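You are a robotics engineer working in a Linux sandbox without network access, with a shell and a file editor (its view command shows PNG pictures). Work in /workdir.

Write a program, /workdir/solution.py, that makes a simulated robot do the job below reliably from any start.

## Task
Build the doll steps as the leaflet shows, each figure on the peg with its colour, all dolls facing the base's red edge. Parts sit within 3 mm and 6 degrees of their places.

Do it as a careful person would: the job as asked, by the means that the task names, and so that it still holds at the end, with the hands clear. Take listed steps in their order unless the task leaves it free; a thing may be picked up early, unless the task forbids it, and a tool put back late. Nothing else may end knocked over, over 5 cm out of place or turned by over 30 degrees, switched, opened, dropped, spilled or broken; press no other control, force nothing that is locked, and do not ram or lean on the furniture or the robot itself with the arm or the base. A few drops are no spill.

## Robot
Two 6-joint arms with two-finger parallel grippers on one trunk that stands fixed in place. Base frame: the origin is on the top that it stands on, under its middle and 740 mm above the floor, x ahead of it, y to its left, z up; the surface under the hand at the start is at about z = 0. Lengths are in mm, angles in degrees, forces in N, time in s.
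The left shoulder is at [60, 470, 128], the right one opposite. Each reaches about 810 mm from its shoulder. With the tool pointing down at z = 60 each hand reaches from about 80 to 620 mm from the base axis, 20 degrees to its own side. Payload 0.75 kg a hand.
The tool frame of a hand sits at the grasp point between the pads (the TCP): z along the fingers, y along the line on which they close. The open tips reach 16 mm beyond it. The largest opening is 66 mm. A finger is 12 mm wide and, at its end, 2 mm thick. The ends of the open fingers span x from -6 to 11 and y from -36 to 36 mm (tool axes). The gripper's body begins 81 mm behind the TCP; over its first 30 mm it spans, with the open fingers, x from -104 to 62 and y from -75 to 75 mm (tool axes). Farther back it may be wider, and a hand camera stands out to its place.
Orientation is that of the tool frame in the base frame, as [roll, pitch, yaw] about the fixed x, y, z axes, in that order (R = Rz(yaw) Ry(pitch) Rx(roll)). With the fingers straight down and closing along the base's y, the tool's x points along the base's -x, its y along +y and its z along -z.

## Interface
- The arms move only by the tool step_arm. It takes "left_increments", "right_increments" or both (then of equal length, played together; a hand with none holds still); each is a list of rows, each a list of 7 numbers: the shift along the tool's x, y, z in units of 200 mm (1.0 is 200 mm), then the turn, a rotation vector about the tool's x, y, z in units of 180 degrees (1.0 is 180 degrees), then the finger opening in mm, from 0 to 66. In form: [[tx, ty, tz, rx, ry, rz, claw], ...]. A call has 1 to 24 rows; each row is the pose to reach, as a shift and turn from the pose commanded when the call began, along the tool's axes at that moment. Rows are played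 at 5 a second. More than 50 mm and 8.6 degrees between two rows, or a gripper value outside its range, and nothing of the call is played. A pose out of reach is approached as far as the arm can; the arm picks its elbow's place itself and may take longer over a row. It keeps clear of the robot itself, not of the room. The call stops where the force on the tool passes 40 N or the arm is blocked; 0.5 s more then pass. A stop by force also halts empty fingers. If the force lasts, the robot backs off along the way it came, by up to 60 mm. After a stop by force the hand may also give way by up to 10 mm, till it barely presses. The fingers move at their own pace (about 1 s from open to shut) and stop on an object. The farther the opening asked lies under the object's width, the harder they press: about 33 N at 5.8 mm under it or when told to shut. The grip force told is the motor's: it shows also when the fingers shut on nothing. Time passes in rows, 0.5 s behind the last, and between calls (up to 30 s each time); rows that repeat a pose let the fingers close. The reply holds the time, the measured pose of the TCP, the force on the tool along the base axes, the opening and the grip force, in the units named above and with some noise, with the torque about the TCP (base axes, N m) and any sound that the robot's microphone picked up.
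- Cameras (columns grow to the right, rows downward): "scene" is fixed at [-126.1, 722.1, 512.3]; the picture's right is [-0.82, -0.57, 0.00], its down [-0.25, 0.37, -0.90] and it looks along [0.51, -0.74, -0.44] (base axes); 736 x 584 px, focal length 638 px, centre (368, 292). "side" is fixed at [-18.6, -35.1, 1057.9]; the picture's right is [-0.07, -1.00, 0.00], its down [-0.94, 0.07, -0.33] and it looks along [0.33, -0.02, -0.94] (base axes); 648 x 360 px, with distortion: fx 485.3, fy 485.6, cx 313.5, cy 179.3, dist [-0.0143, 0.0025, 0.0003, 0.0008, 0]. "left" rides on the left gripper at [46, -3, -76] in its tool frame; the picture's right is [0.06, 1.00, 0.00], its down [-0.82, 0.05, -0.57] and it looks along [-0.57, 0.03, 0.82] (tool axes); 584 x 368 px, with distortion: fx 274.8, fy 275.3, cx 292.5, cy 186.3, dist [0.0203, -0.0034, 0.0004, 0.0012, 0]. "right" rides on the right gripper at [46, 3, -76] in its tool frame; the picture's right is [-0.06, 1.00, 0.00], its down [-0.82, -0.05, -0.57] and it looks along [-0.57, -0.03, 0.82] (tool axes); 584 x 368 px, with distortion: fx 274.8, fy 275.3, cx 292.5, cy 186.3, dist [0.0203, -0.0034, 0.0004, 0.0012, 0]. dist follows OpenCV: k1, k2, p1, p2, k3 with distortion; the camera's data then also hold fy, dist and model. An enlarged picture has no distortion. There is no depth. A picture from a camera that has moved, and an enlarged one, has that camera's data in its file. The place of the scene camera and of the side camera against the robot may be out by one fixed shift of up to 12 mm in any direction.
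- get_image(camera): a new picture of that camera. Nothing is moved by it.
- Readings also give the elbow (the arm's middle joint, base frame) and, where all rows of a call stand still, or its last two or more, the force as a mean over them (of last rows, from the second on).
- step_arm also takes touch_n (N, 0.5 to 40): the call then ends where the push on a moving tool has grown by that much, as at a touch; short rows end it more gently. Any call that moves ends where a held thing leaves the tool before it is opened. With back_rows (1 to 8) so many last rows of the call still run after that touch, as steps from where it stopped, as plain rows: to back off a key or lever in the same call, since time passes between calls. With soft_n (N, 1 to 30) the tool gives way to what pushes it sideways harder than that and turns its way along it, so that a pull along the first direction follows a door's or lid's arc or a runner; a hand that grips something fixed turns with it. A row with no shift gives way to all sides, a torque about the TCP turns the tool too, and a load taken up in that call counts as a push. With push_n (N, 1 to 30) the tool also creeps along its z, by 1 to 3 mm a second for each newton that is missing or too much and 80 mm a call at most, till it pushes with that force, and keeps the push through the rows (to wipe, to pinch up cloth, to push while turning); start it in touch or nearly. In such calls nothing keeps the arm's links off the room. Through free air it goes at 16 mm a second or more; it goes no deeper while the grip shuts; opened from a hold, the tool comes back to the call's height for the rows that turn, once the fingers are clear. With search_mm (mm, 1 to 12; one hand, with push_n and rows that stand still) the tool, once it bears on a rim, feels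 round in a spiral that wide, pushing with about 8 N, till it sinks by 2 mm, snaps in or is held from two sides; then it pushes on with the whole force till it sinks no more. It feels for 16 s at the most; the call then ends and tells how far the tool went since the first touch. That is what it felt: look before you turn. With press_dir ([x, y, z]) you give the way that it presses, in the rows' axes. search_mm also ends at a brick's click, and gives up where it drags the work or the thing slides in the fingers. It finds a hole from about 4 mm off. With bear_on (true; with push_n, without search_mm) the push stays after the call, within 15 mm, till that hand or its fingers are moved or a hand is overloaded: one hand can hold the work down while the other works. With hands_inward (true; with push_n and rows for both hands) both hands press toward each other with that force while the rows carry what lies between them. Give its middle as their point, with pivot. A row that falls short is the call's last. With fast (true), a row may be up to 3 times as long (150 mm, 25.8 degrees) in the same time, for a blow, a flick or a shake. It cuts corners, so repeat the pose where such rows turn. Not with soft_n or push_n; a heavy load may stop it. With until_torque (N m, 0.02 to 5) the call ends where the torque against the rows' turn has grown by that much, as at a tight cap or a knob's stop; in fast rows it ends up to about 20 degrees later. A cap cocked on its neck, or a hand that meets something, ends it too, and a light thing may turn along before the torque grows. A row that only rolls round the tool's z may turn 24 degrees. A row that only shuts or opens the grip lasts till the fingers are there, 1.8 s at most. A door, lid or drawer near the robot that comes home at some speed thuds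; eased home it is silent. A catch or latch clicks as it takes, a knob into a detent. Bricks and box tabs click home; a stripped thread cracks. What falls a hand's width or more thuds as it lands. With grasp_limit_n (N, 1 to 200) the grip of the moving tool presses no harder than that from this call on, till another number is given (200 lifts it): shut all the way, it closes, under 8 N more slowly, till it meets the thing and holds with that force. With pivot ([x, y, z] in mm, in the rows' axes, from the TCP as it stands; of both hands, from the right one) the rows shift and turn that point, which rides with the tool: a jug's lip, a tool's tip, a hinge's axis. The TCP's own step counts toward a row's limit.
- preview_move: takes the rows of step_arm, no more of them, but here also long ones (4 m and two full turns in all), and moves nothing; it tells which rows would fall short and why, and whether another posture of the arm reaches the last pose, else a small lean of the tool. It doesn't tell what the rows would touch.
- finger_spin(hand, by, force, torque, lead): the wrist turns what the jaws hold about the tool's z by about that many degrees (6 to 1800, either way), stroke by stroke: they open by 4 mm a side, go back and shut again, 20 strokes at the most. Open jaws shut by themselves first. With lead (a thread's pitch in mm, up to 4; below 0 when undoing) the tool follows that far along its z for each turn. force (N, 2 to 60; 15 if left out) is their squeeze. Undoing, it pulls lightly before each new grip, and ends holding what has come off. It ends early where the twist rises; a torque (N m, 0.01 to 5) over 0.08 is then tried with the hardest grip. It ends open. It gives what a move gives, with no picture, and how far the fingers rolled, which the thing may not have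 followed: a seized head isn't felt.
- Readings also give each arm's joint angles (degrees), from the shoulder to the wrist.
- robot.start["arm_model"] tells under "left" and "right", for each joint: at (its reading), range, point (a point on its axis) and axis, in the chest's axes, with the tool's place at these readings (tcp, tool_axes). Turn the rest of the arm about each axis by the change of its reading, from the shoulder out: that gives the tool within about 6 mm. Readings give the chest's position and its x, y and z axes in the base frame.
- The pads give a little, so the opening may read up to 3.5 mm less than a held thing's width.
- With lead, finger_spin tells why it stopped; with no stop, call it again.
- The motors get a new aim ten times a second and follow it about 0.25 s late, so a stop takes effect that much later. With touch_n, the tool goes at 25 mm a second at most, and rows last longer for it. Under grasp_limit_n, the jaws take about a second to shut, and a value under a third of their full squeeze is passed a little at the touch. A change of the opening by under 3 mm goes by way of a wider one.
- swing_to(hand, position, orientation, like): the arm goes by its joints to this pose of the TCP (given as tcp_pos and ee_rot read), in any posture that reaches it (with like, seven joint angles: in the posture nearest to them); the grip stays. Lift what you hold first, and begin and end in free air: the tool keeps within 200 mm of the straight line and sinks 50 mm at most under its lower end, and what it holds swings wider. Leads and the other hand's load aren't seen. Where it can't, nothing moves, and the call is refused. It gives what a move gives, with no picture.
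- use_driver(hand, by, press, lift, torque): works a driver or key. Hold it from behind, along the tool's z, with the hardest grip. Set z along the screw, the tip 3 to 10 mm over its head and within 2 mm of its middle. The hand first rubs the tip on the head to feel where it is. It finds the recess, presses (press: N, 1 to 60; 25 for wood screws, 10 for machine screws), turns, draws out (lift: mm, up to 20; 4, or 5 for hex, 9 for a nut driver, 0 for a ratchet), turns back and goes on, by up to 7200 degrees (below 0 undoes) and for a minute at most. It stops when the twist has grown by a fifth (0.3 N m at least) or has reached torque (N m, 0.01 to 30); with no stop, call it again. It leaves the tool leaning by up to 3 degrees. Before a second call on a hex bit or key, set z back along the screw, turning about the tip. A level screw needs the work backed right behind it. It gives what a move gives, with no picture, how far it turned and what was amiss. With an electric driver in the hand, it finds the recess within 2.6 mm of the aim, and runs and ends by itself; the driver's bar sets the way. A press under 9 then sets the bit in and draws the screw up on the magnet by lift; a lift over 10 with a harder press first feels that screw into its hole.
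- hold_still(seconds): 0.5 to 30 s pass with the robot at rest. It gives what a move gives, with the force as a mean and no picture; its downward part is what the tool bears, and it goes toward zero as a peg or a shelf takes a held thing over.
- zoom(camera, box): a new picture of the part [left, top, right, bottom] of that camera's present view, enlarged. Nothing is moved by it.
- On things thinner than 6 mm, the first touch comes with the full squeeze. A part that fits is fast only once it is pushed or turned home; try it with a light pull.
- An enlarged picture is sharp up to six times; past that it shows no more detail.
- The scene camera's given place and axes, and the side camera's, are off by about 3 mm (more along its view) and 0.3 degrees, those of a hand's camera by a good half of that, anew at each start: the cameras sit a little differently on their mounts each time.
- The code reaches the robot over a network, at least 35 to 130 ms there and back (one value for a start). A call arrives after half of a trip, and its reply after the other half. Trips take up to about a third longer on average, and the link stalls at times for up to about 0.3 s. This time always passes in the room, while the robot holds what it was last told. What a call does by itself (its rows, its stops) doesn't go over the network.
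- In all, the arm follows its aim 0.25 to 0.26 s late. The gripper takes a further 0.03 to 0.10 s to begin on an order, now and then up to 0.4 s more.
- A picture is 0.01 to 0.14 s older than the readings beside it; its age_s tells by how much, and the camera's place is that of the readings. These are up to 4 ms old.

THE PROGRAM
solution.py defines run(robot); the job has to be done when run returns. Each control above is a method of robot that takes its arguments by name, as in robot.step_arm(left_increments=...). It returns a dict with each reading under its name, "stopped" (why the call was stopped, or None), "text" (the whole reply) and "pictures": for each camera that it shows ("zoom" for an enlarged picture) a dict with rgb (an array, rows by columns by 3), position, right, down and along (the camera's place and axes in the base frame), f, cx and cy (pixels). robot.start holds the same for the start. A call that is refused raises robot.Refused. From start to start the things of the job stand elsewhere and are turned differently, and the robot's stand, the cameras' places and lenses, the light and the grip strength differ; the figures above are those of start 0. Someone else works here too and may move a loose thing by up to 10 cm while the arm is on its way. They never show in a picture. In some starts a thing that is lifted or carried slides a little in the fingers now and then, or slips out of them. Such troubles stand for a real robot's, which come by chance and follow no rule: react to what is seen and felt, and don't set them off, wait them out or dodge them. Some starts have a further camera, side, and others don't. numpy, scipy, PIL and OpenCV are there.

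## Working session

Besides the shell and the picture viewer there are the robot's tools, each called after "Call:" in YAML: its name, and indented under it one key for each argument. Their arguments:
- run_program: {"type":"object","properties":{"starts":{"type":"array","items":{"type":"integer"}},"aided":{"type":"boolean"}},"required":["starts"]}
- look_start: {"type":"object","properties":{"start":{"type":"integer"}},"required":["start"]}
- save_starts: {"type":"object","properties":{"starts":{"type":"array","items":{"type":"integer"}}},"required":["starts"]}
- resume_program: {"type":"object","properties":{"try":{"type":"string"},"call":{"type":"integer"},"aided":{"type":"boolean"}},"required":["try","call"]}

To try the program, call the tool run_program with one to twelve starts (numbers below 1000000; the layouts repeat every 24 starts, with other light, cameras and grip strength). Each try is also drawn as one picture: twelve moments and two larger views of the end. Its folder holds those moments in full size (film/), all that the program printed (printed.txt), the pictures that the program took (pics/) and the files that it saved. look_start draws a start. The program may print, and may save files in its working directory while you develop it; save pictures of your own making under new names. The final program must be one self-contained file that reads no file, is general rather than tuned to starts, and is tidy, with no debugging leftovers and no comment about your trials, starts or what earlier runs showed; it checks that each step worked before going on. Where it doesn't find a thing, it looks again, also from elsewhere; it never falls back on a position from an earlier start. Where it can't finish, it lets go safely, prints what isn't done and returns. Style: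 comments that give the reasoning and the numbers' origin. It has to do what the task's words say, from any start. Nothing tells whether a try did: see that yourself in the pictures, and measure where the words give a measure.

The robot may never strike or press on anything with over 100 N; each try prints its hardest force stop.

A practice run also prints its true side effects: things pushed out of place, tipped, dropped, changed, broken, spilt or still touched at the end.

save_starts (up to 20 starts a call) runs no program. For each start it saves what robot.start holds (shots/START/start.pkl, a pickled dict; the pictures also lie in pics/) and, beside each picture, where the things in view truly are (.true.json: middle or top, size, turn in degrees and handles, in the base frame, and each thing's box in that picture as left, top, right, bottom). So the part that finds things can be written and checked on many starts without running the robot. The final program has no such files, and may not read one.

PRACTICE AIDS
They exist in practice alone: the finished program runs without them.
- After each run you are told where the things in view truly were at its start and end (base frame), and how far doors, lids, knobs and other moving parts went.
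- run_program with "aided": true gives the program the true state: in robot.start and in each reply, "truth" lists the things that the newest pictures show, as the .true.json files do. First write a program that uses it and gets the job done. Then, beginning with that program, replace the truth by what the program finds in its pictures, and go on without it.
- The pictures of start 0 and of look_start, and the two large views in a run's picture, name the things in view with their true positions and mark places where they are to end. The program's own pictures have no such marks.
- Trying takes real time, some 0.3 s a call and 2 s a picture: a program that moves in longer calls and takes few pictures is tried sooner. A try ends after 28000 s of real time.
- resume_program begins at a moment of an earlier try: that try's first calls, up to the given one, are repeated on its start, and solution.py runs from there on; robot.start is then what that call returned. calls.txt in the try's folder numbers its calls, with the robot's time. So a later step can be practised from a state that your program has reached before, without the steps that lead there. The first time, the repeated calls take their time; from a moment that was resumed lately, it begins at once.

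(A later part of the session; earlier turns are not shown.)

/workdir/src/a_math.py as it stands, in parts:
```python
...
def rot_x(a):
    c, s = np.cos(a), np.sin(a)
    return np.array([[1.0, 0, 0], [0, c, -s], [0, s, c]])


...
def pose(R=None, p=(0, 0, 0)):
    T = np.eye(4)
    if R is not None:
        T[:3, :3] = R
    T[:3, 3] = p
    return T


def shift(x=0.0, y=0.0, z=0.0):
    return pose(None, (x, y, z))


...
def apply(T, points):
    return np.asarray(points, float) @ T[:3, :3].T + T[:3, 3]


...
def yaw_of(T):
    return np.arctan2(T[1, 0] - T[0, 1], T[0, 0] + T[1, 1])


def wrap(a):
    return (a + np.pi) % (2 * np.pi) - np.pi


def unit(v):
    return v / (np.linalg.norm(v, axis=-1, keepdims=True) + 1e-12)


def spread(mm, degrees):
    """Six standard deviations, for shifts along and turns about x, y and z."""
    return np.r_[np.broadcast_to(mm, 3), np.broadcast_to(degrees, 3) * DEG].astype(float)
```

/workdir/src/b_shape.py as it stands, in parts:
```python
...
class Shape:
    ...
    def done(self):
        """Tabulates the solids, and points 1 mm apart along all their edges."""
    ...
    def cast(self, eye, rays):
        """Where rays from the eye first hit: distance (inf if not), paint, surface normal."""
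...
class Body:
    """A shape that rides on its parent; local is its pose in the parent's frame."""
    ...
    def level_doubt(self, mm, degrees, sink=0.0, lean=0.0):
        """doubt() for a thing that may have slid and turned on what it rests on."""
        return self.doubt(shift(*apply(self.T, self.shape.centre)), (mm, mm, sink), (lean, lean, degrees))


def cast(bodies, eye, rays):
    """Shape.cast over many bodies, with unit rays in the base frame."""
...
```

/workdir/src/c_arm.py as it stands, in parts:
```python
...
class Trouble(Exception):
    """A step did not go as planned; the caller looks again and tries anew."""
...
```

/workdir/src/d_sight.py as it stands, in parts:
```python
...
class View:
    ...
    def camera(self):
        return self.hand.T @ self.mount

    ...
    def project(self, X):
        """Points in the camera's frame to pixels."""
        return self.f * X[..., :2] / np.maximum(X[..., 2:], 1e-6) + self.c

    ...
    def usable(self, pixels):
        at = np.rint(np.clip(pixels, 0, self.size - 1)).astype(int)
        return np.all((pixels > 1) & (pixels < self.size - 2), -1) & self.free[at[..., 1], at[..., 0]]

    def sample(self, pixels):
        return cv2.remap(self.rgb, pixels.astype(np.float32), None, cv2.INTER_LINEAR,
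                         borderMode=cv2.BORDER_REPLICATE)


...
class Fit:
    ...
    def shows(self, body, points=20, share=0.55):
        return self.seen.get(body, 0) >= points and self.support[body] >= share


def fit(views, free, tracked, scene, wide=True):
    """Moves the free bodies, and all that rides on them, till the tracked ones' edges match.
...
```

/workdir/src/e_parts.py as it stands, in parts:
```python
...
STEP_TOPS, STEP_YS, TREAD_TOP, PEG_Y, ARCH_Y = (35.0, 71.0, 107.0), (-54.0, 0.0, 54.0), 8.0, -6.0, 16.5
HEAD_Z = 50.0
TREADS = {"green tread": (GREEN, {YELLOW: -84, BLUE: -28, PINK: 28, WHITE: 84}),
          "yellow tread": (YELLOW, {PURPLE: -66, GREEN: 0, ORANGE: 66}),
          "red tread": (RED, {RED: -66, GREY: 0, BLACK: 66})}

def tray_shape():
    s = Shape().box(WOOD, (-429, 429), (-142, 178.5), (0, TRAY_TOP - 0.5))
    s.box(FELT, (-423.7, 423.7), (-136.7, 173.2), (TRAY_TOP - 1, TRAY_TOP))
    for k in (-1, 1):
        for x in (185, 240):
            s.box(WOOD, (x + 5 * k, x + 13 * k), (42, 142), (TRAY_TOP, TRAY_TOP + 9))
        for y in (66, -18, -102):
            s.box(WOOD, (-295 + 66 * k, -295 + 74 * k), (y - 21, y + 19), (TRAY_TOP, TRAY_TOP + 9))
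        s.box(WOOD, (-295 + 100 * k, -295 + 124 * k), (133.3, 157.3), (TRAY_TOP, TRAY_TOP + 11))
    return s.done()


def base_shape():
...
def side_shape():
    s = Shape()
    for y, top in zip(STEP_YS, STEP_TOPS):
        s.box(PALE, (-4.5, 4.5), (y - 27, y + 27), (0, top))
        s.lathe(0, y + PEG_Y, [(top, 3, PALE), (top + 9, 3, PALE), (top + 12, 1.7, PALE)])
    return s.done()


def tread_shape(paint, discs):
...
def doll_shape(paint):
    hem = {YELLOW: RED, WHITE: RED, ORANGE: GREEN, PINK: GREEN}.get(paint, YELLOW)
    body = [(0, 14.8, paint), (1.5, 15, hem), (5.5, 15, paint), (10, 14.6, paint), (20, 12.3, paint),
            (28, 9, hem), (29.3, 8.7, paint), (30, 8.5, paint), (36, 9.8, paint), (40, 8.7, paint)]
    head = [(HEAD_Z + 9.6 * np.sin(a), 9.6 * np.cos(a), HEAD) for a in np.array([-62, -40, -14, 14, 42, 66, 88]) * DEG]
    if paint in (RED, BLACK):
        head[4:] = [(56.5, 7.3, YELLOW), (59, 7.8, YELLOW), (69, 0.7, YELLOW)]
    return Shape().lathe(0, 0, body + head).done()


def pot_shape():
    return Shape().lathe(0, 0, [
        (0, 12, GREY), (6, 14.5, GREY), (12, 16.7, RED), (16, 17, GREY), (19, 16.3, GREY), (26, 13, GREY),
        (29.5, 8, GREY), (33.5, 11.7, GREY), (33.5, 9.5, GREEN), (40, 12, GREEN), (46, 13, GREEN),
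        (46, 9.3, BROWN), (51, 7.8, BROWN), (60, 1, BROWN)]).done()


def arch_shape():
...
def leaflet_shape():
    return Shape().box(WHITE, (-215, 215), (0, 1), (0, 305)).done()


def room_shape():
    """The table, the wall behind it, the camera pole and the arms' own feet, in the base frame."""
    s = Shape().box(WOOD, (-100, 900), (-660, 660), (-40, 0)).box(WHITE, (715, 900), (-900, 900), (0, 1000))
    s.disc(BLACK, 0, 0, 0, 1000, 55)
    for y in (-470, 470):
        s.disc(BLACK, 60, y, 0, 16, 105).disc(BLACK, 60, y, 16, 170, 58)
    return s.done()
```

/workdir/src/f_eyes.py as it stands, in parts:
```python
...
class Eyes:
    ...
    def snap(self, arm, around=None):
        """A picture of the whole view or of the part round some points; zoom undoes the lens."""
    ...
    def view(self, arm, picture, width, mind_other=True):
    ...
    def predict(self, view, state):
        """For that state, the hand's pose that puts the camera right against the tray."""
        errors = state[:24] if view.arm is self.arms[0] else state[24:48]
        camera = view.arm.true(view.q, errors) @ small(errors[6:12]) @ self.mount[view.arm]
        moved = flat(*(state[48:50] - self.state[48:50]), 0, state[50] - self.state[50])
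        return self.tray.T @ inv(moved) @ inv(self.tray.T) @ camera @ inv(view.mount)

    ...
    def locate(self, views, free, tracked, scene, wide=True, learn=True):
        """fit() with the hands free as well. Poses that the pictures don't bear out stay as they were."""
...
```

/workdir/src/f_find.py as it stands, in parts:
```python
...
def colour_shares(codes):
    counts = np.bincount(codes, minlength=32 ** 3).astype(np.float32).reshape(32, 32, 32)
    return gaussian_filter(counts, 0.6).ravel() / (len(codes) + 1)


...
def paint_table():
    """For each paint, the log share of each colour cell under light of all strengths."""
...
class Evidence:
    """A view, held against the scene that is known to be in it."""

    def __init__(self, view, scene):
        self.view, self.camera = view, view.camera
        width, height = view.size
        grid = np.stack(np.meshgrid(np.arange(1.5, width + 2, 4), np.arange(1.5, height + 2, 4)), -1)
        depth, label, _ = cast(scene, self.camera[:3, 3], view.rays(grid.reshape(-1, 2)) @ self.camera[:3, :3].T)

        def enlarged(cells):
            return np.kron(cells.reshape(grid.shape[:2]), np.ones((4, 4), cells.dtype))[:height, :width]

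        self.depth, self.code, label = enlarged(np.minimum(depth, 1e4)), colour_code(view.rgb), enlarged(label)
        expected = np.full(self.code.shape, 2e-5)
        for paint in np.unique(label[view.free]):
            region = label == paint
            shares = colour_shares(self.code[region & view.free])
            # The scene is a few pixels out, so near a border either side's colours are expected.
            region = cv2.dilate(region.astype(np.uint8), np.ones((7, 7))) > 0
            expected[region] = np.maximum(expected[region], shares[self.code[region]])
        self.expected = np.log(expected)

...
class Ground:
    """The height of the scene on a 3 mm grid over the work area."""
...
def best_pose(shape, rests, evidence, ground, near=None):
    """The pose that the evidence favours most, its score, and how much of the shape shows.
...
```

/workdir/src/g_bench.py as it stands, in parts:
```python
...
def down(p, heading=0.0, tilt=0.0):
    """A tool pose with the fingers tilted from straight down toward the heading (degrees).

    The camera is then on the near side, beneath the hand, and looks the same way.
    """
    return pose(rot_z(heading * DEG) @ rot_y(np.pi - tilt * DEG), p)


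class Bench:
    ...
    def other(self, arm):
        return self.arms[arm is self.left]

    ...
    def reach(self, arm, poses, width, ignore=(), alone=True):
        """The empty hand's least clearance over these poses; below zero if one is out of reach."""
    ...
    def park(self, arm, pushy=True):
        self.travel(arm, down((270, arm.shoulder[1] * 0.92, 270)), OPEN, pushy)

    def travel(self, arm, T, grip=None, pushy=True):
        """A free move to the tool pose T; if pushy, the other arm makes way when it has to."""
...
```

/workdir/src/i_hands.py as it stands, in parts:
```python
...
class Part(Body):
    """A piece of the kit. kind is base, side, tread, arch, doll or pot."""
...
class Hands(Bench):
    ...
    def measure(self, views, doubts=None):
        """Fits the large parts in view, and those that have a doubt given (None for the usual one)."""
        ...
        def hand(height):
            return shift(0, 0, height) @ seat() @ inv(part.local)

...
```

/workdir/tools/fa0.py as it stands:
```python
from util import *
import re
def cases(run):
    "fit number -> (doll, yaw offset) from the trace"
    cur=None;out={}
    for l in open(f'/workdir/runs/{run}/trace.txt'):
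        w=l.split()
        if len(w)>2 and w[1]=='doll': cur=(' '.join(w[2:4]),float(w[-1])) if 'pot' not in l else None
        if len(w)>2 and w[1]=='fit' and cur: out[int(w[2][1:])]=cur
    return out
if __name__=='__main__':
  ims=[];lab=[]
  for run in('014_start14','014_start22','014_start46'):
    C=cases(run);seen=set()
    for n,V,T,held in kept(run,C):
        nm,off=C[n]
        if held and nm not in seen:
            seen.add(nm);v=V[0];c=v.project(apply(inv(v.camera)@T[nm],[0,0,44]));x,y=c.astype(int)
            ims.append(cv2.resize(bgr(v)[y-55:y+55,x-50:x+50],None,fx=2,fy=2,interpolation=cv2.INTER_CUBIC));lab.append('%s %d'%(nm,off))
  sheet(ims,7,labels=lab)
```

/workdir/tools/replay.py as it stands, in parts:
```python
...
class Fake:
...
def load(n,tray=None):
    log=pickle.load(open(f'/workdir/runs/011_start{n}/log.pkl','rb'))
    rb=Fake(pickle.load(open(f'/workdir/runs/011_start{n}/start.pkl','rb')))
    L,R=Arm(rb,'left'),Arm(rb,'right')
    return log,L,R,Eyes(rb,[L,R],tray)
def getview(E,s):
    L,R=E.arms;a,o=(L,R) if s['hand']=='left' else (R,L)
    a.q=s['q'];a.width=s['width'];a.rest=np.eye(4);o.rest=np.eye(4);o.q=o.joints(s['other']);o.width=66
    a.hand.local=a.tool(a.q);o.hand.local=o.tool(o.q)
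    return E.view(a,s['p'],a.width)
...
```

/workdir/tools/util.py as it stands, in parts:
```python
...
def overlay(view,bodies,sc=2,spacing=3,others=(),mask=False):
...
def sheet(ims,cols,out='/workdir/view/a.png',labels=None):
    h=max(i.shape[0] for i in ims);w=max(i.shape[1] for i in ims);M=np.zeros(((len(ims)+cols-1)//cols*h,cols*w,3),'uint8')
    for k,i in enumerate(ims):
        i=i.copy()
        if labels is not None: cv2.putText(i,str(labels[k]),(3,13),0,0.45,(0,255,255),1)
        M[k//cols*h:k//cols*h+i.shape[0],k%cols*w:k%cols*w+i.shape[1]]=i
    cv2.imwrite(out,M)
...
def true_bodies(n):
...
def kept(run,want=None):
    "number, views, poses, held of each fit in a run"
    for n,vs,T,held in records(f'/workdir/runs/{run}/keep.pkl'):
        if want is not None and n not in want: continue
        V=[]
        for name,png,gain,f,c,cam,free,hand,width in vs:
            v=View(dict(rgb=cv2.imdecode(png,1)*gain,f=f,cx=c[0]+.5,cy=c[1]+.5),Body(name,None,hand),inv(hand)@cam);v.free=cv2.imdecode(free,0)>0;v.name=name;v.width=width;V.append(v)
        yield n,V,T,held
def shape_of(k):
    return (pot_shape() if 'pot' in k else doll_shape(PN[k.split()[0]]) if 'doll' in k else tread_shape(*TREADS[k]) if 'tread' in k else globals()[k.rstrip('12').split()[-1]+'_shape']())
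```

View /workdir/view/a.png

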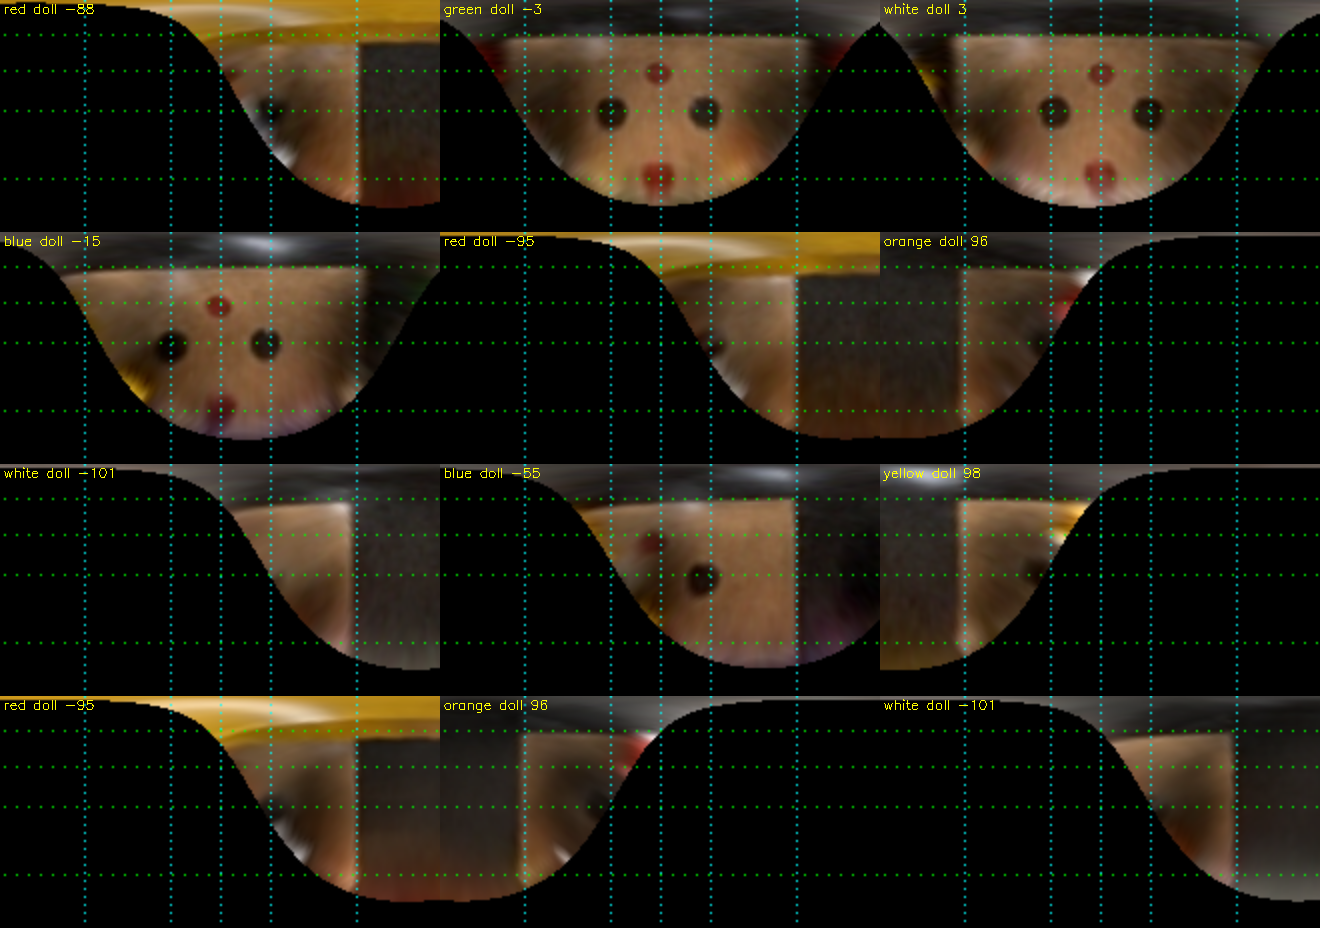

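```bash
cd /workdir; cat >> src/f_find.py <<'E'


def facing(doll, view, scene):
    """The turn about its axis that lays the doll's model face on the one in the view, and its doubt.

    The head is unrolled into a map of azimuth and height, on which the turn is a shift.
    """
    azimuth, z = np.meshgrid(np.arange(360) * DEG, np.arange(44.6, 56, 0.3))
    ring = np.sqrt(HEAD_RADIUS ** 2 - (z - HEAD_Z) ** 2)
    out = np.stack([ring * np.sin(azimuth), -ring * np.cos(azimuth), z - HEAD_Z], -1)
    points, eye = apply(doll.T @ shift(0, 0, HEAD_Z), out), view.camera[:3, 3]
    pixels, rays = view.project(apply(inv(view.camera), points)), unit(points - eye)
    free = cast(scene, eye, rays.reshape(-1, 3))[0].reshape(z.shape) > np.linalg.norm(points - eye, axis=2) - 2
    square_on = -np.sum(out @ doll.T[:3, :3].T * rays, 2) / HEAD_RADIUS
    weight = np.clip(3 * square_on - 0.8, 0, 1) * free * view.usable(pixels)
    r, g, b = view.sample(pixels).transpose(2, 0, 1)

    def match(seen, model):
        return np.fft.irfft(np.sum(np.fft.rfft(seen * weight) * np.fft.rfft(model).conj(), 0))

    # Skin is warm even in shade, hair is not; low down, the hair mirrors the dress.
    warm = np.clip(((r - b) / (r + b + 20) - 0.12) / 0.08, -1, 1) * (z > 48)
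    score = match(warm, abs(wrap(azimuth)) < HAIRLINE) / np.sum(z[:, 0] > 48)
    # Only the back of the head in view leaves a wide range of turns equally good.
    mean = np.mean(np.exp((score - score.max()) / 2) * np.exp(1j * azimuth[0])) / np.mean(np.exp((score - score.max()) / 2))
    turn, doubt = np.angle(mean), np.sqrt(2 - 2 * min(abs(mean), 1))
    # The eyes, the bindi and the mouth are darker than the skin round them, and sharper marks.
    spots = sum(np.clip(3 * (size - np.hypot(ring * wrap(azimuth - a * DEG), z - h)) + 0.5, 0, 1) for a, h, size in SPOTS)
    light = np.log(g + 10)
    around = [gaussian_filter(x, (5, 10), mode=("nearest", "wrap")) for x in (light * weight, weight)]
    score = match(around[0] / (around[1] + 1e-6) - light, spots) / spots.sum()
    score = np.where(abs(wrap(azimuth[0] - turn)) < 10 * DEG + doubt, score, 0)
    TRACE("facing", doll.name, turn / DEG, doubt / DEG, float(score.max()))
    if score.max() > 0.15:
        return np.angle(np.sum(np.maximum(score - 0.7 * score.max(), 0) * np.exp(1j * azimuth[0]))), 1.5 * DEG
    return turn, max(doubt, 3 * DEG)
E
python3 - <<'E'
import re
p='/workdir/src/e_parts.py';s=open(p).read()
s=s.replace("HEAD_Z = 50.0\n","""# A doll's head is a ball, with hair beyond HAIRLINE from the nose, and spots (azimuth, height, radius).
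HEAD_Z, HEAD_RADIUS, HAIRLINE = 50.0, 9.6, 68.5 * DEG
SPOTS = ((-23.3, 50.9, 1.15), (23.3, 50.9, 1.15), (0, 53.9, 0.8), (0, 46.1, 1.1))
""")
s=s.replace("""    head = [(HEAD_Z + 9.6 * np.sin(a), 9.6 * np.cos(a), HEAD) for a in np.array([-62, -40, -14, 14, 42, 66, 88]) * DEG]
""","""    head = [(HEAD_Z + HEAD_RADIUS * np.sin(a), HEAD_RADIUS * np.cos(a), HEAD)
            for a in np.array([-62, -40, -14, 14, 42, 66, 88]) * DEG]
""")
open(p,'w').write(s)
E
cat > tools/fa2.py <<'E'
from fa0 import *
import f_find
last=[0];f_find.TRACE=lambda *a:last.__setitem__(0,a[2:])
for run in('014_start14','014_start22','014_start46'):
    C=cases(run);rows={}
    for n,V,T,held in kept(run,C):
        nm,off=C[n];d=Body(nm,shape_of(nm),T[nm]);sc=[Body(k,shape_of(k),T[k]) for k in T if 'doll' in k or k=='arch']
        for k,v in enumerate(V):
            t,s=facing(d,v,sc);rows.setdefault((nm,off),[[],[]])[k].append('%s%.1f%s'%('h' if held else '',wrap(t-off*DEG)/DEG,'*' if s<2*DEG else '(%d)'%(s/DEG)))
    for k,r in rows.items(): print(k,' '.join(r[0]),'|',' '.join(r[1]))
E
cd tools && OMP_NUM_THREADS=1 python3 fa2.py
```

```text
('black doll', 167.77) 24.1(36) 72.3(48) h125.6(18) h167.5(26) h160.6(20) h165.4(21) h173.2(23) -171.3(16) | h102.2(81) h102.2(81) h102.2(81) h102.2(81) 25.2(10)
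('red doll', -88.94) 80.4(8) 65.9(11) h54.3(18) h54.7(22) h80.7(17) h71.6(18) h71.4(19) 74.6(8) | h-1.1(81) h-1.1(81) h-1.1(81) h-1.1(81) -2.7*
('orange doll', 178.26) 146.6(20) -69.5(49) -19.3(50) 154.6(20) 164.0(17) -60.3(60) -87.1(63) 156.5(17) | 
('green doll', -3.25) -1.6* -2.4* h-0.9* h-1.4* h-1.5* h-1.5* h-1.6* -1.3* | h-86.8(81) h-86.8(81) h-86.8(81) h-86.8(81) -29.9(20)
('white doll', 3.95) -0.7* 0.0* h-2.7* h0.2* h-0.1* h-0.2* h-1.0* h-1.7* -1.5* | h-93.9(81) h-93.9(81) h-93.9(81) h-93.9(81) h-93.9(81) -18.3(5)
('pink doll', 143.08) -51.8(17) 52.4(52) h38.3(37) h91.6(61) h61.4(75) h81.6(71) h51.6(60) h-113.2(30) 16.7(35) | h126.9(81) h126.9(81) h126.9(81) h126.9(81) h126.9(81) 22.7(7)
('blue doll', -15.86) -0.5* -1.7* h-1.1* h-0.9* h-2.0* h-2.1* h-0.8* 0.5* | h-74.1(81) h-74.1(81) h-74.1(81) h-74.1(81) -67.7(26)
('black doll', 124.77) -124.0(9) -123.6(9) -126.8(8) -121.8(9) -119.5(9) -123.1(9) | 
('red doll', -95.93) 90.3(8) 73.0(10) h66.4(16) h56.7(15) h66.3(20) h67.1(19) h80.8(21) h74.5(21) 84.1(7) | h5.9(81) h5.9(81) h5.9(81) h5.9(81) h5.9(81) -1.7*
('orange doll', 96.81) -21.0(7) -14.7(7) h-19.0(7) h-59.6(23) h-70.9(18) h-70.6(15) h-68.3(20) h-73.9(15) -83.2(9) | h173.2(81) h173.2(81) h173.2(81) h173.2(81) h173.2(81) -4.6(26)
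('purple doll', -175.96) 147.9(17) 140.2(20) 150.7(23) 159.9(20) 151.8(23) 161.5(21) 154.1(23) 158.9(21) | 
('white doll', -101.38) 10.2(5) 5.5(5) h28.8(20) h18.9(20) h12.4(10) h16.2(13) h11.2(9) h13.2(10) 12.2(9) | h11.4(81) h11.4(81) h11.4(81) h11.4(81) h11.4(81) -0.4*
('pink doll', -32.16) 26.3(7) 43.0* 43.0* 26.6(7) 25.2(7) 25.0(7) 25.7(8) | 
('blue doll', -55.52) 50.5* 47.9* h44.6* h22.9* h20.8* h16.4* h28.0* h42.3* 50.0* | h-34.5(81) h-34.5(81) h-34.5(81) h-34.5(81) h-34.5(81) -36.0(9)
('yellow doll', 98.34) -31.8(13) -16.9(10) h-18.4(14) h-76.4(14) h-78.9(13) h-79.5(13) h-79.5(13) h-79.4(13) -82.7(11) | h171.7(81) h171.7(81) h171.7(81) h171.7(81) h171.7(81) -21.8(28)
('black doll', 124.91) -93.6(14) -96.8(12) -103.4(13) -94.9(14) -98.3(13) -104.1(15) | 
('red doll', -95.86) 6.2(4) 1.9(3) h2.0(12) h44.4(13) h53.7(13) h57.0(10) h56.2(10) 72.7(10) | h5.9(81) h5.9(81) h5.9(81) h5.9(81) -2.6*
('orange doll', 96.87) -12.1(5) -8.7(4) h-10.9(4) h-60.8(29) h-61.1(29) h-70.6(21) h-69.3(23) h-47.9(34) -12.6(5) | h173.1(81) h173.1(81) h173.1(81) h173.1(81) h173.1(81) -5.0(25)
('purple doll', -175.89) 151.4(32) 135.0(31) h118.5(9) h108.9(17) h126.6(15) h129.6(14) h128.0(12) h135.5(11) -98.5(28) | h85.9(81) h85.9(81) h85.9(81) h85.9(81) h85.9(81) 6.6(4)
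('white doll', -101.34) 4.5(4) 0.7(3) h1.4(8) h15.4(8) h10.8(7) h10.3(7) h9.7(7) h7.2(7) 6.0(4) | h11.3(81) h11.3(81) h11.3(81) h11.3(81) h11.3(81) -1.1*
('pink doll', -32.13) 5.4* 1.0* 2.5* 5.4* 5.4* 5.4* 25.2(8) | 
('blue doll', -55.46) 0.5* -0.8* h-2.2* h-3.2* h-4.1* h-3.7* h-3.6* 0.1* | h-34.5(81) h-34.5(81) h-34.5(81) h-34.5(81) -11.8*
('yellow doll', 98.41) -14.1(7) -7.0(4) h-9.1(4) h-78.1(13) h-79.1(13) h-79.4(13) h-80.2(13) -41.9(18) | h171.6(81) h171.6(81) h171.6(81) h171.6(81) -19.8(30)
```

```bash
cd /workdir; cat > tools/fa3.py <<'E'
from fa0 import *
az,z=np.meshgrid(np.arange(-180,180,3.)*DEG,np.arange(48,56,.5))
H={}
for run in('014_start14','014_start22','014_start46'):
    C=cases(run);S=[];Hh=[]
    for n,V,T,held in kept(run,C):
        nm,off=C[n];v=V[0]
        r=np.sqrt(9.6**2-(z-50)**2);a=az+off*DEG;P=np.stack([r*np.sin(a),-r*np.cos(a),z],-1);M=inv(v.camera)@T[nm]
        X=apply(M,P);nn=(P-[0,0,50])/9.6@M[:3,:3].T;c=-np.sum(nn*unit(X),-1);px=v.project(X);rgb=v.sample(px);ok=(c>.45)&v.usable(px)&(z<(54 if nm[:3] in('red','bla') else 56))
        S.append(rgb[ok&(abs(az)<62*DEG)&(abs(abs(az)-23*DEG)>10*DEG)&(abs(az)>8*DEG)]);Hh.append(rgb[ok&(abs(az)>76*DEG)])
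    S,Hh=np.vstack(S),np.vstack(Hh);H[run]=S,Hh
    for nm,A in(('skin',S),('hair',Hh)):
        print(run,nm,len(A),'r',np.percentile(A[:,0],[2,10,50,90,98]),'r-b',np.percentile(A[:,0]-A[:,2],[2,10,50,90,98]),'warm',np.percentile((A[:,0]-A[:,2])/(A[:,0]+A[:,2]+20),[2,10,50,90,98]),'g-b',np.percentile(A[:,1]-A[:,2],[2,10,50,90,98]))
E
cd tools && OMP_NUM_THREADS=1 python3 fa3.py
```

```text
014_start14 skin 7036 r [ 43.86  52.96  97.23 166.64 205.67] r-b [24.5  30.41 49.98 79.2  92.65] warm [0.22 0.26 0.3  0.36 0.41] g-b [11.74 14.64 23.42 39.41 47.39]
014_start14 hair 14558 r [ 9.27 16.9  27.83 39.34 50.15] r-b [ 1.25  3.57  8.06 17.31 23.52] warm [0.02 0.05 0.13 0.28 0.37] g-b [-0.44  1.14  3.55  7.37 10.12]
014_start22 skin 5763 r [ 40.42  53.33 105.87 185.67 217.64] r-b [21.43 29.64 53.7  84.88 92.29] warm [0.23 0.26 0.3  0.35 0.38] g-b [10.18 14.23 25.2  42.86 47.29]
014_start22 hair 21158 r [10.75 18.25 29.16 38.89 47.38] r-b [ 2.7   4.56  8.72 18.61 24.25] warm [0.04 0.07 0.13 0.29 0.36] g-b [ 0.31  1.49  3.74  7.88 11.41]
014_start46 skin 5410 r [ 35.07  54.61 158.93 223.29 242.56] r-b [ 19.26  29.38  72.95  94.36 100.46] warm [0.2  0.25 0.28 0.31 0.38] g-b [ 9.37 14.06 35.59 48.44 51.35]
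014_start46 hair 20490 r [10.19 18.4  31.86 44.33 63.62] r-b [-3.39  2.06  7.08 17.12 22.97] warm [-0.02  0.03  0.1   0.23  0.31] g-b [-1.94  0.83  2.9   7.26 11.04]
```

```bash
cd /workdir; python3 - <<'E'
p='/workdir/src/f_find.py';s=open(p).read()
s=s.replace("""    # Skin is warm even in shade, hair is not; low down, the hair mirrors the dress.
    warm = np.clip(((r - b) / (r + b + 20) - 0.12) / 0.08, -1, 1) * (z > 48)
""","""    # Even in shade, skin is yellower than hair by 35 grey levels; low down, the hair mirrors the dress.
    warm = np.clip((r + g - 2 * b - 36) / 10, -1, 1) * (z > 48)
""")
s=s.replace("""    mean = np.mean(np.exp((score - score.max()) / 2) * np.exp(1j * azimuth[0])) / np.mean(np.exp((score - score.max()) / 2))
""","""    mean = np.average(np.exp(1j * azimuth[0]), weights=np.exp((score - score.max()) / 2))
""")
open(p,'w').write(s)
E
cd tools && OMP_NUM_THREADS=1 python3 fa2.py | sed 's/h[-0-9.]*(81) //g'
```

```text
('black doll', 167.77) 10.9(25) 8.8(25) h15.7(33) h15.7(33) h15.7(33) h15.7(33) h15.7(33) 11.4(26) | 11.7(3)
('red doll', -88.94) 5.8(3) 1.8(3) h1.4(3) h1.8(3) h1.9(3) h1.6(3) h2.1(3) 6.4(3) | -2.7*
('orange doll', 178.26) -0.8(23) -2.0(25) -0.7(26) -1.6(24) -0.4(23) -1.7(25) -1.1(25) 0.5(23) | 
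('green doll', -3.25) -1.6* -2.4* h-0.9* h-1.4* h-1.5* h-1.5* h-1.6* -1.3* | -15.1(3)
('white doll', 3.95) -0.7* 0.0* h-2.7* h0.2* h-0.1* h-0.2* h-1.0* h-1.7* -1.5* | -16.1(3)
('pink doll', 143.08) 23.8(25) 32.0(25) h41.0(31) h40.3(31) h38.0(32) h37.7(32) h37.5(32) h39.4(32) 22.4(26) | 11.5(3)
('blue doll', -15.86) -0.5* -1.7* h-1.1* h-0.9* h-2.0* h-2.1* h-1.7* 0.5* | -14.8(3)
('black doll', 124.77) 0.9(20) -2.7(16) -16.4(6) 0.2(17) -1.0(16) -17.9(5) | 
('red doll', -95.93) 4.7(3) 0.2(3) h0.1(10) h0.1(6) h2.4(5) h2.1(5) h2.3(5) h2.9(5) 7.2(3) | -1.7*
('orange doll', 96.81) -6.0(3) -3.5(3) h-4.8(3) h23.8(45) h1.2(19) h36.2(48) h2.3(20) h20.8(43) -5.5(3) | -5.6(25)
('purple doll', -175.96) -6.6(22) -8.1(25) -8.2(25) -7.5(21) -6.9(22) -8.7(25) -8.7(25) -8.1(21) | 
('white doll', -101.38) 3.9(3) -1.0(3) h-9.1(21) h-5.2(16) h-4.7(17) h-6.8(19) h-3.8(15) h-9.3(22) 3.5(3) | -0.4*
('pink doll', -32.16) 1.8* -0.9* -1.1* 1.1* 1.7* 1.6* 1.3* | 
('blue doll', -55.52) 0.8* -0.7* h-1.7* h-2.5* h-3.4* h-3.2* h-3.1* h-3.3* 0.8* | -18.6(4)
('yellow doll', 98.34) -4.2(3) -2.3(3) h-3.6(4) h-2.9(3) h-2.0(5) h-4.0(3) h-1.2(3) h-3.7(3) -4.5(3) | -21.3(25)
('black doll', 124.91) -1.5(15) -3.0(14) -4.2(15) 0.6(18) 0.6(18) -4.1(16) | 
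('red doll', -95.86) 3.7(3) 0.7(3) h-4.7(21) h-2.6(16) h0.0(11) h0.5(10) h0.2(11) 5.3(3) | -2.6*
('orange doll', 96.87) -5.1(3) -3.7(3) h-4.3(3) h67.4(45) h5.9(27) h57.0(48) h40.0(47) h43.5(48) -5.4(3) | -5.1(25)
('purple doll', -175.89) -5.1(22) -8.0(25) h3.6(33) h2.3(32) h2.3(32) h2.8(32) h1.7(32) h2.0(32) -8.4(23) | 3.8(3)
('white doll', -101.34) 2.6(3) -0.7(3) h-12.5(27) h-6.0(19) h-5.9(18) h-6.3(18) h-5.5(16) h-7.5(19) 2.1(3) | -1.1*
('pink doll', -32.13) 1.3* -0.5* -0.6* 1.0* 1.0* 0.7* 0.6* | 
('blue doll', -55.46) 0.5* -0.8* h-2.2* h-3.2* h-4.1* h-3.7* h-3.6* 0.1* | -6.4*
('yellow doll', 98.41) -3.8(3) -2.2(3) h-3.6(3) h-2.4(4) h-3.4(3) h-4.1(3) h-4.2(3) -5.0(3) | -21.0(25)
```

```bash
cd /workdir; python3 - <<'E'
p='/workdir/src/f_find.py';s=open(p).read()
s=s.replace('''    """A view, held against the scene that is known to be in it."""

    def __init__(self, view, scene):
''','''    """A view, held against the scene that is known to be in it.

    The colours to expect of each surface are counted in the view itself, which allows for shadows
    and clutter. A part that fills much of the view would count as usual; then the paints serve.
    """

    def __init__(self, view, scene, fills=False):
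''')
s=s.replace('''            shares = colour_shares(self.code[region & view.free])
''','''            shares = np.exp(paint_table()[paint]) if fills else colour_shares(self.code[region & view.free])
''')
open(p,'w').write(s)

p='/workdir/src/e_parts.py';s=open(p).read()
s=s.replace('''

def tray_shape():''','''
# Where the tray's racks hold the parts, in the tray's frame.
RACKS = {"first side": (185, 92, 18), "second side": (240, 92, 18), "green tread": (-295, 66, 27),
         "yellow tread": (-295, -102, 27), "red tread": (-295, -18, 27), "arch": (-295, 145.3, 29)}


def tray_shape():''',1)
s=s.replace('''def room_shape():''','''def slab_shape(xs, ys, top):
    return Shape().box(WOOD, xs, ys, (0, top)).done()


def room_shape():''')
open(p,'w').write(s)
E
cat > src/j_search.py <<'E'
from i_hands import *

# Hand poses (x, y, z, heading, tilt) whose pictures together show the table as far as the arms reach.
OVERVIEW = {"left": [(250, 310, 300, 15, -15), (370, 130, 270, -45, 0), (260, 50, 300, 30, -15),
                     (310, 460, 300, -120, -15), (290, 520, 300, -105, -15)],
            "right": [(310, -120, 270, 60, 0), (170, -190, 270, 0, -15), (230, -270, 300, 0, -15),
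                      (400, -420, 300, 60, -15), (360, -460, 300, 105, -15), (350, -540, 300, 120, -15),
                      (320, -540, 270, 15, -15)]}
# The ways a part can lie: turns about its x and y, and how far each may vary (degrees).
RESTS = {"base": [(0, 0, 0, 0)], "tread": [(0, 0, 0, 0), (0, 0, 6, 4), (180, 0, 6, 4)],
         "side": [(0, 0, 0, 0), (0, 90, 0, 6), (0, -90, 0, 6)], "arch": [(0, 0, 0, 0), (90, 0, 8, 0)],
         "doll": [(0, 0, 0, 0), (95, 0, 12, 0)], "pot": [(0, 0, 0, 0), (100, 0, 12, 0)]}


class Search(Hands):
    """Finding the tray and the parts, at the start and whenever one has gone astray."""

    def __init__(self, robot):
        super().__init__(robot)
        self.base = Part("base", "base", base_shape())
        self.sides = [Part(name, "side", side_shape()) for name in ("first side", "second side")]
        self.treads = [Part(name, "tread", tread_shape(*colours)) for name, colours in TREADS.items()]
        self.arch = Part("arch", "arch", arch_shape())
        self.figures = {paint: Part(name + " doll", "doll", doll_shape(paint)) for name, paint in DOLLS.items()}
        self.figures[GREY] = Part("pot", "pot", pot_shape())
        self.racked = [*self.sides, *self.treads, self.arch]

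    def still(self, view):
        """Frees a view from its hand, so that it stays true when the arm moves on."""
        view.hand = Body("past hand", None, view.hand.T)
        return view

    def overview(self, calibrated=True):
        views = []
        for arm in self.arms:
            self.park(self.other(arm))
            for x, y, z, heading, tilt in OVERVIEW[arm.name]:
                for higher in (0, 50):
                    try:
                        self.travel(arm, down((x, y, z + higher), heading, tilt), OPEN)
                    except NoWay:
                        continue
                    view = self.eyes.snap(arm)
                    if calibrated:
                        self.measure([view])
                    views.append(self.still(view))
                    break
        return views

    def balance(self, arm, views):
        """Sets a camera's colours by the grey felt: the commonest tint near neutral."""
        rgb = np.vstack([cv2.blur(v.rgb, (5, 5))[::3, ::3][v.free[::3, ::3]] for v in views])
        rgb = rgb[np.all((rgb > 25) & (rgb < 235), 1)]
        tint, mode = np.log(rgb[:, ::2] / rgb[:, 1:2]), np.zeros(2)
        for radius in (0.3, 0.2, 0.15, 0.1, 0.1):
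            near = np.linalg.norm(tint - mode, axis=1) < radius
            mode = np.median(tint[near], 0)
        # The pale wall and the leaflet share that tint; the felt is the darker third.
        gain = (110 / np.percentile(rgb[near, 1], 33) / np.exp([mode[0], 0, mode[1]])).astype(np.float32)
        self.eyes.gain[arm] *= gain
        for view in views:
            view.rgb *= gain
            view.gain = view.gain * gain; TRACE

    def find_tray(self, views):
        """The three coloured treads in their rack give the tray away; its edges then fix the arms."""
        treads = Shape()
        for name, (paint, _) in TREADS.items():
            treads.box(paint, (-124, 124), (-26, 26), (0, TREAD_TOP), shift(*RACKS[name]))
        treads.done()
        ground = Ground([Body("rack", slab_shape((0, 800), (-700, 700), treads.lo[2]), np.eye(4))])
        guesses = [best_pose(treads, RESTS["base"], [Evidence(v, [self.room], True)], ground) for v in views]
        order = np.argsort([-score for _, score, _ in guesses])
        self.tray.local = guesses[order[0]][0]
        self.things = [self.tray, *self.racked]
        for part in self.racked:
            part.local, part.parent = shift(*RACKS[part.name]), self.tray
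        # The first round teaches the filter; the others place each view with all that it has learnt.
        left = [views[k] for k in order]
        for last in (False, False, True):
            for view in views if last else list(left):
                view.hand.local = self.eyes.predict(view, self.eyes.state)
                result = self.eyes.locate([view], {}, self.things, self.things, learn=not last)
                TRACE("fit", [view], result)
                if not last and result.found > 0.5:
                    left.remove(view)
        if len(left) > len(views) / 2:
            raise Trouble("the tray was not found")

    def find_leaflet(self, views):
        """The leaflet leans somewhere along the tray's back edge, where it is in the hands' way."""
        leaflet, tries = Body("leaflet", leaflet_shape(), np.eye(4), self.tray), []
        for x in range(-300, 301, 40):
            leaflet.local = shift(x, 212, 0) @ pose(rot_x(-35 * DEG))
            doubt = leaflet.doubt(self.tray.T @ shift(x, 212, 0), (20, 6, 0), (5, 0, 3))
            tries.append((fit(views, {leaflet: doubt}, [leaflet], [leaflet, *self.things]).score, leaflet.local))
        TRACE("leaflet", np.array([t[0] for t in tries]).round())
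        leaflet.local = max(tries, key=lambda t: t[0])[1]
        self.things.append(leaflet)

    def find(self, parts, views, near=None):
        """Searches the views for parts whose places are unknown, and adds those found to the things."""
        scene = [self.room, *self.things]
        ground, evidence = Ground(scene), [Evidence(v, scene, not parts[0].figure) for v in views]
        for part in parts:
            T, score, shown = best_pose(part.shape, RESTS[part.kind], evidence, ground, near)
            TRACE("found", part.name, apply(T, part.shape.centre), np.arccos(T[2, 2].clip(-1, 1)) / DEG, score, shown)
            if score > 0.2 and score > 0.25 * shown:
                part.put(T, self.tray)
                self.things.append(part)
                if not part.figure:
                    lean = 3.0 * (part.kind != "base")
                    result = fit(views, {part: part.level_doubt(6, 3, 2 * lean, lean)}, [part], self.things)
                    TRACE("fit", views[:3], result)

    def take_stock(self, views):
        for arm in self.arms:
            self.balance(arm, [v for v in views if v.arm is arm])
        self.find_tray(views)
        self.find_leaflet(views)
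        result = fit(views, {p: p.level_doubt(1.5, 0.7) for p in self.racked}, self.racked, self.things)
        TRACE("fit", views[:1], result)
        astray = [p for p in self.racked if not result.shows(p, share=0.45)]
        self.things = [b for b in self.things if b not in astray]
        for part in [self.base, *astray]:
            self.find([part], views)
        self.find(list(self.figures.values()), views)
E
python3 - <<'E'
p='/workdir/src/e_parts.py';s=open(p).read()
s=s.replace('''# Where the tray's racks''','''DOLLS = {"red": RED, "green": GREEN, "yellow": YELLOW, "orange": ORANGE, "white": WHITE, "pink": PINK, "blue": BLUE,
         "purple": PURPLE, "black": BLACK}
# Where the tray's racks''',1)
open(p,'w').write(s)
E
cat > tools/ts.py <<'E'
"offline test of take_stock on the recorded surveys"
from replay import *
from j_search import *
import j_search
def stock(n,verbose=False):
    log=pickle.load(open(f'/workdir/runs/011_start{n}/log.pkl','rb'))
    W=Search(Fake(pickle.load(open(f'/workdir/runs/011_start{n}/start.pkl','rb'))))
    V=[W.still(getview(W.eyes,s)) for s in log[:12]];L=[]
    j_search.TRACE=lambda *a:L.append(a)
    t=time.time();W.take_stock(V);t=time.time()-t
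    tray,B=true_bodies(n);M=tray.T@inv(W.tray.T)
    print(n,'%.0fs'%t,*[g.round(2) for g in W.eyes.gain.values()],'tray',six(inv(tray.T)@W.tray.T)[[0,1,5]]/[1,1,DEG],'found',np.array([a[2].found for a in L if a[0]=='fit']))
    lf=[b for b in W.things if b.name=='leaflet'][0]
    print('  leaflet',six(lf.local)/spread(1,1),[a[1] for a in L if a[0]=='leaflet'][0].astype(int))
    S={a[1]:a for a in L if a[0]=='found'};o=[]
    for p in [W.base,*W.figures.values()]:
        b=B['toy water pot' if p.name=='pot' else p.name];tr=getattr(b,'truth',None);true=np.array(tr['centre']) if tr else apply(b.T,b.shape.centre)
        e=apply(M@p.T,p.shape.centre)-true
        o.append('%s %.1f/%.2f e%.0f%s%s'%(p.name.split()[0],S[p.name][4],S[p.name][4]/(S[p.name][5]+1e-9),np.linalg.norm(e),' t%.0f/%.0f'%(S[p.name][3],tr['tilt']) if tr and (tr['tilt'] or S[p.name][3]>1) else '' if tr else ' y%.1f'%(yaw_of(inv(b.T)@M@p.T)/DEG),'' if p in W.things else ' LOST'))
    print('  ',' | '.join(o),[k for k in S if k in RACKS])
    return W,V
if __name__=='__main__':
    for n in map(int,sys.argv[1:]): W,V=stock(n)
    sheet([overlay(v,W.things,1,3) for v in V],3,labels=range(12))
E
cd tools; export OMP_NUM_THREADS=1; (python3 ts.py 24 26 29 31 > /tmp/a.txt 2>&1 &  python3 ts.py 32 37 38 45 > /tmp/b.txt 2>&1; wait); cat /tmp/a.txt /tmp/b.txt
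```

```text
24 16s [1.05 1.09 1.19] [1.02 1.01 1.09] tray [-3.28 -3.13  0.94] found [0.82 0.7  0.73 0.61 0.69 0.88 0.89 0.79 0.8  0.86 0.84 0.83 0.71 0.89 0.72 0.69 0.62 0.83 0.8  0.9  0.86 0.84 0.78 0.84 0.83 0.9 ]
  leaflet [-189.34  208.72    0.    -36.81    0.32   -1.02] [290 301 425 430 318 262 261 225 192 190 129 115 121 131  46  13]
   base 8.6/2.81 e1 y-0.6 | red 1.5/1.13 e3 | green 2.5/1.49 e3 t93/98 | yellow 2.1/0.96 e4 | orange 3.4/1.78 e1 | white 3.0/1.78 e160 t58/0 | pink 3.4/2.12 e2 | blue 3.9/1.90 e4 | purple 2.2/1.99 e2 | black 0.8/0.94 e344 t94/0 | pot 2.5/2.26 e5 t101/104 []
26 15s [1.07 1.14 1.31] [1.01 1.07 1.22] tray [-2.44 -5.11  0.83] found [0.75 0.79 0.75 0.71 0.65 0.84 0.83 0.71 0.71 0.82 0.83 0.77 0.75 0.84 0.77 0.72 0.66 0.79 0.72 0.84 0.83 0.83 0.72 0.75 0.84 0.9 ]
  leaflet [-191.58  205.78    0.    -29.75   -0.18    0.57] [270 333 530 533 524 306 310 249 222 196 194 140 140 128 184  21]
   base 7.0/2.79 e1 y-0.2 | red 0.2/0.19 e213 LOST | green 3.2/1.49 e2 | yellow 1.3/1.32 e3 | orange 2.3/1.43 e3 | white 2.5/1.46 e2 | pink 1.7/1.06 e22 t0/98 | blue 2.8/2.14 e2 | purple 2.3/1.36 e2 | black 2.6/1.47 e3 | pot 2.2/1.17 e3 []
29 15s [1.27 1.28 1.35] [1.01 1.12 1.25] tray [-0.98 -2.55  0.09] found [0.71 0.8  0.66 0.69 0.67 0.86 0.82 0.73 0.88 0.73 0.85 0.86 0.69 0.86 0.67 0.69 0.65 0.8  0.73 0.73 0.88 0.86 0.82 0.85 0.88 0.5 ]
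  leaflet [-168.68  214.69   -0.    -34.4    -0.75    2.39] [280 311 445 451 449 320 319 317 289 234 140 172 161  89  51  76]
   base 5.3/1.64 e17 y0.2 | red 2.9/1.56 e1 | green 1.7/0.94 e5 | yellow 1.0/0.67 e6 | orange 2.5/1.35 e7 | white 2.0/1.20 e1 | pink 2.4/1.63 e2 | blue 2.7/1.79 e3 | purple 2.8/1.75 e2 | black 1.4/0.76 e2 | pot 1.0/0.68 e3 []
31 14s [1.03 1.07 1.18] [0.98 0.99 1.07] tray [-7.02 -1.6   1.  ] found [0.7  0.7  0.82 0.77 0.73 0.95 0.81 0.75 0.88 0.86 0.91 0.81 0.72 0.95 0.82 0.72 0.71 0.78 0.75 0.89 0.91 0.86 0.83 0.82 0.86 0.88]
  leaflet [-179.35  217.75   -0.    -39.24    1.09   -3.44] [319 323 491 442 440 364 355 348 231 245 255 252 250 144  79  71]
   base 7.3/2.74 e1 y-0.2 | red 1.9/1.78 e3 t104/98 | green 0.8/0.75 e6 | yellow 3.8/2.12 e2 | orange 2.6/1.58 e4 | white 1.1/1.11 e3 | pink 3.4/2.00 e4 | blue 2.0/1.39 e3 | purple 3.6/1.65 e1 | black 1.2/0.75 e1 | pot 1.2/1.23 e1 []
32 16s [1.26 1.4  1.68] [1.12 1.22 1.41] tray [ 1.68 -4.2  -0.15] found [0.64 0.71 0.64 0.77 0.84 0.88 0.85 0.8  0.72 0.79 0.87 0.89 0.64 0.88 0.77 0.72 0.65 0.84 0.79 0.86 0.87 0.89 0.81 0.73 0.82 0.91]
  leaflet [-226.87  209.89   -0.    -30.7     0.32   -1.02] [333 495 497 493 326 313 225 221 189 187 112 110 120 118  16  14]
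   base 8.1/2.81 e1 y0.1 | red 2.2/0.97 e2 | green 1.4/1.13 e4 t93/98 | yellow 1.0/0.97 e1 | orange 3.3/2.01 e2 | white 2.4/1.40 e4 | pink 3.8/1.99 e1 | blue 2.5/1.65 e8 t81/98 | purple 1.9/1.06 e26 t0/98 | black 0.6/0.69 e314 t95/0 | pot 1.2/0.74 e1 []
37 15s [0.85 0.96 1.12] [1.11 1.28 1.53] tray [ 1.9   3.59 -0.14] found [0.69 0.71 0.77 0.67 0.71 0.89 0.68 0.79 0.72 0.82 0.74 0.77 0.71 0.89 0.78 0.67 0.69 0.71 0.74 0.76 0.79 0.81 0.68 0.72 0.79 0.9 ]
  leaflet [-222.54  212.18   -0.    -38.11    1.1    -3.5 ] [298 452 452 447 313 317 272 243 219 216 172 127 127  71  61  14]
   base 7.4/2.60 e1 y-0.0 | red 0.7/0.45 e2 | green 2.1/1.15 e3 | yellow 1.0/0.61 e2 | orange 3.5/2.13 e2 | white 3.0/1.69 e6 | pink 3.4/1.70 e2 | blue 1.7/1.67 e2 t101/98 | purple 0.9/0.98 e3 | black 0.7/0.99 e328 t98/0 | pot 0.4/0.40 e4 []
38 15s [0.9  0.93 1.03] [0.86 0.96 1.1 ] tray [-0.47 -6.42 -0.2 ] found [0.63 0.82 0.61 0.73 0.7  0.9  0.78 0.82 0.88 0.87 0.86 0.78 0.64 0.9  0.74 0.71 0.63 0.83 0.81 0.88 0.88 0.85 0.76 0.78 0.82 0.89]
  leaflet [-184.23  211.05   -0.    -36.33   -0.28    0.9 ] [260 348 449 440 435 325 282 248 276 231 169 114 111 118  44   5]
   base 7.8/2.79 e1 y-0.1 | red 1.1/0.91 e2 | green 2.2/1.18 e2 | yellow 2.6/1.60 e3 t62/66 | orange 3.3/1.85 e5 | white 1.9/1.19 e4 | pink 3.7/2.31 e3 | blue 3.0/2.09 e1 | purple 2.4/1.75 e4 | black 2.6/1.31 e3 | pot 1.4/0.82 e3 []
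45 15s [1.06 1.1  1.25] [1.02 1.05 1.18] tray [ 0.72 -1.63  0.13] found [0.62 0.69 0.62 0.49 0.66 0.75 0.62 0.81 0.82 0.66 0.78 0.73 0.75 0.62 0.75 0.67 0.69 0.62 0.75 0.63 0.66 0.81 0.73 0.82 0.79 0.81 0.73]
  leaflet [-127.43  215.58    0.    -33.99   -1.17    3.72] [340 340 341 439 465 464 334 361 357 224 222 132 192  82  72  38]
   base 6.0/2.28 e1 y-0.7 | red 1.1/0.81 e1 | green 2.3/1.69 e3 | yellow 3.2/1.49 e2 | orange 1.3/1.05 e4 t94/98 | white 4.4/2.15 e6 t64/75 | pink 2.7/1.70 e1 | blue 3.4/1.66 e1 | purple 3.7/1.82 e0 | black 2.8/1.63 e1 | pot 1.1/0.69 e3 []
```

```bash
cd /workdir/tools; cat > ts2.py <<'E'
from ts import *
def crops(W,V,p,c=None,k=5):
    c=apply(p.T,p.shape.centre) if c is None else c;out=[]
    for i,v in enumerate(V):
        X=apply(inv(v.camera),c);u=v.project(X)
        if X[2]>0 and np.all((u>0)&(u<v.size)):
            I=cv2.copyMakeBorder(overlay(v,[p],2,3,W.things,mask=True),90,90,90,90,0);x,y=(u*2).astype(int);out.append((X[2],I[y:y+180,x:x+180],i))
    out=sorted(out,key=lambda o:o[0])[:k]
    return [o[1] for o in out]+[np.zeros((180,180,3),'uint8')]*(k-len(out))
ims=[];lab=[]
for a in sys.argv[1:]:
    n,names=a.split(':');W,V=stock(int(n));tray,B=true_bodies(int(n))
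    for nm in names.split(','):
        p=[p for p in W.figures.values() if p.name.startswith(nm)][0]
        ims+=crops(W,V,p,k=3)+crops(W,V,p,apply(W.tray.T@inv(tray.T),B['toy water pot' if nm=='pot' else p.name].truth['centre']),4);lab+=[n+nm+' found']*3+['true']*4
sheet(ims,7,labels=lab)
E
OMP_NUM_THREADS=1 python3 ts2.py 24:white,black 26:red,pink 32:purple,black >/dev/null
```

```text
(no output)
```

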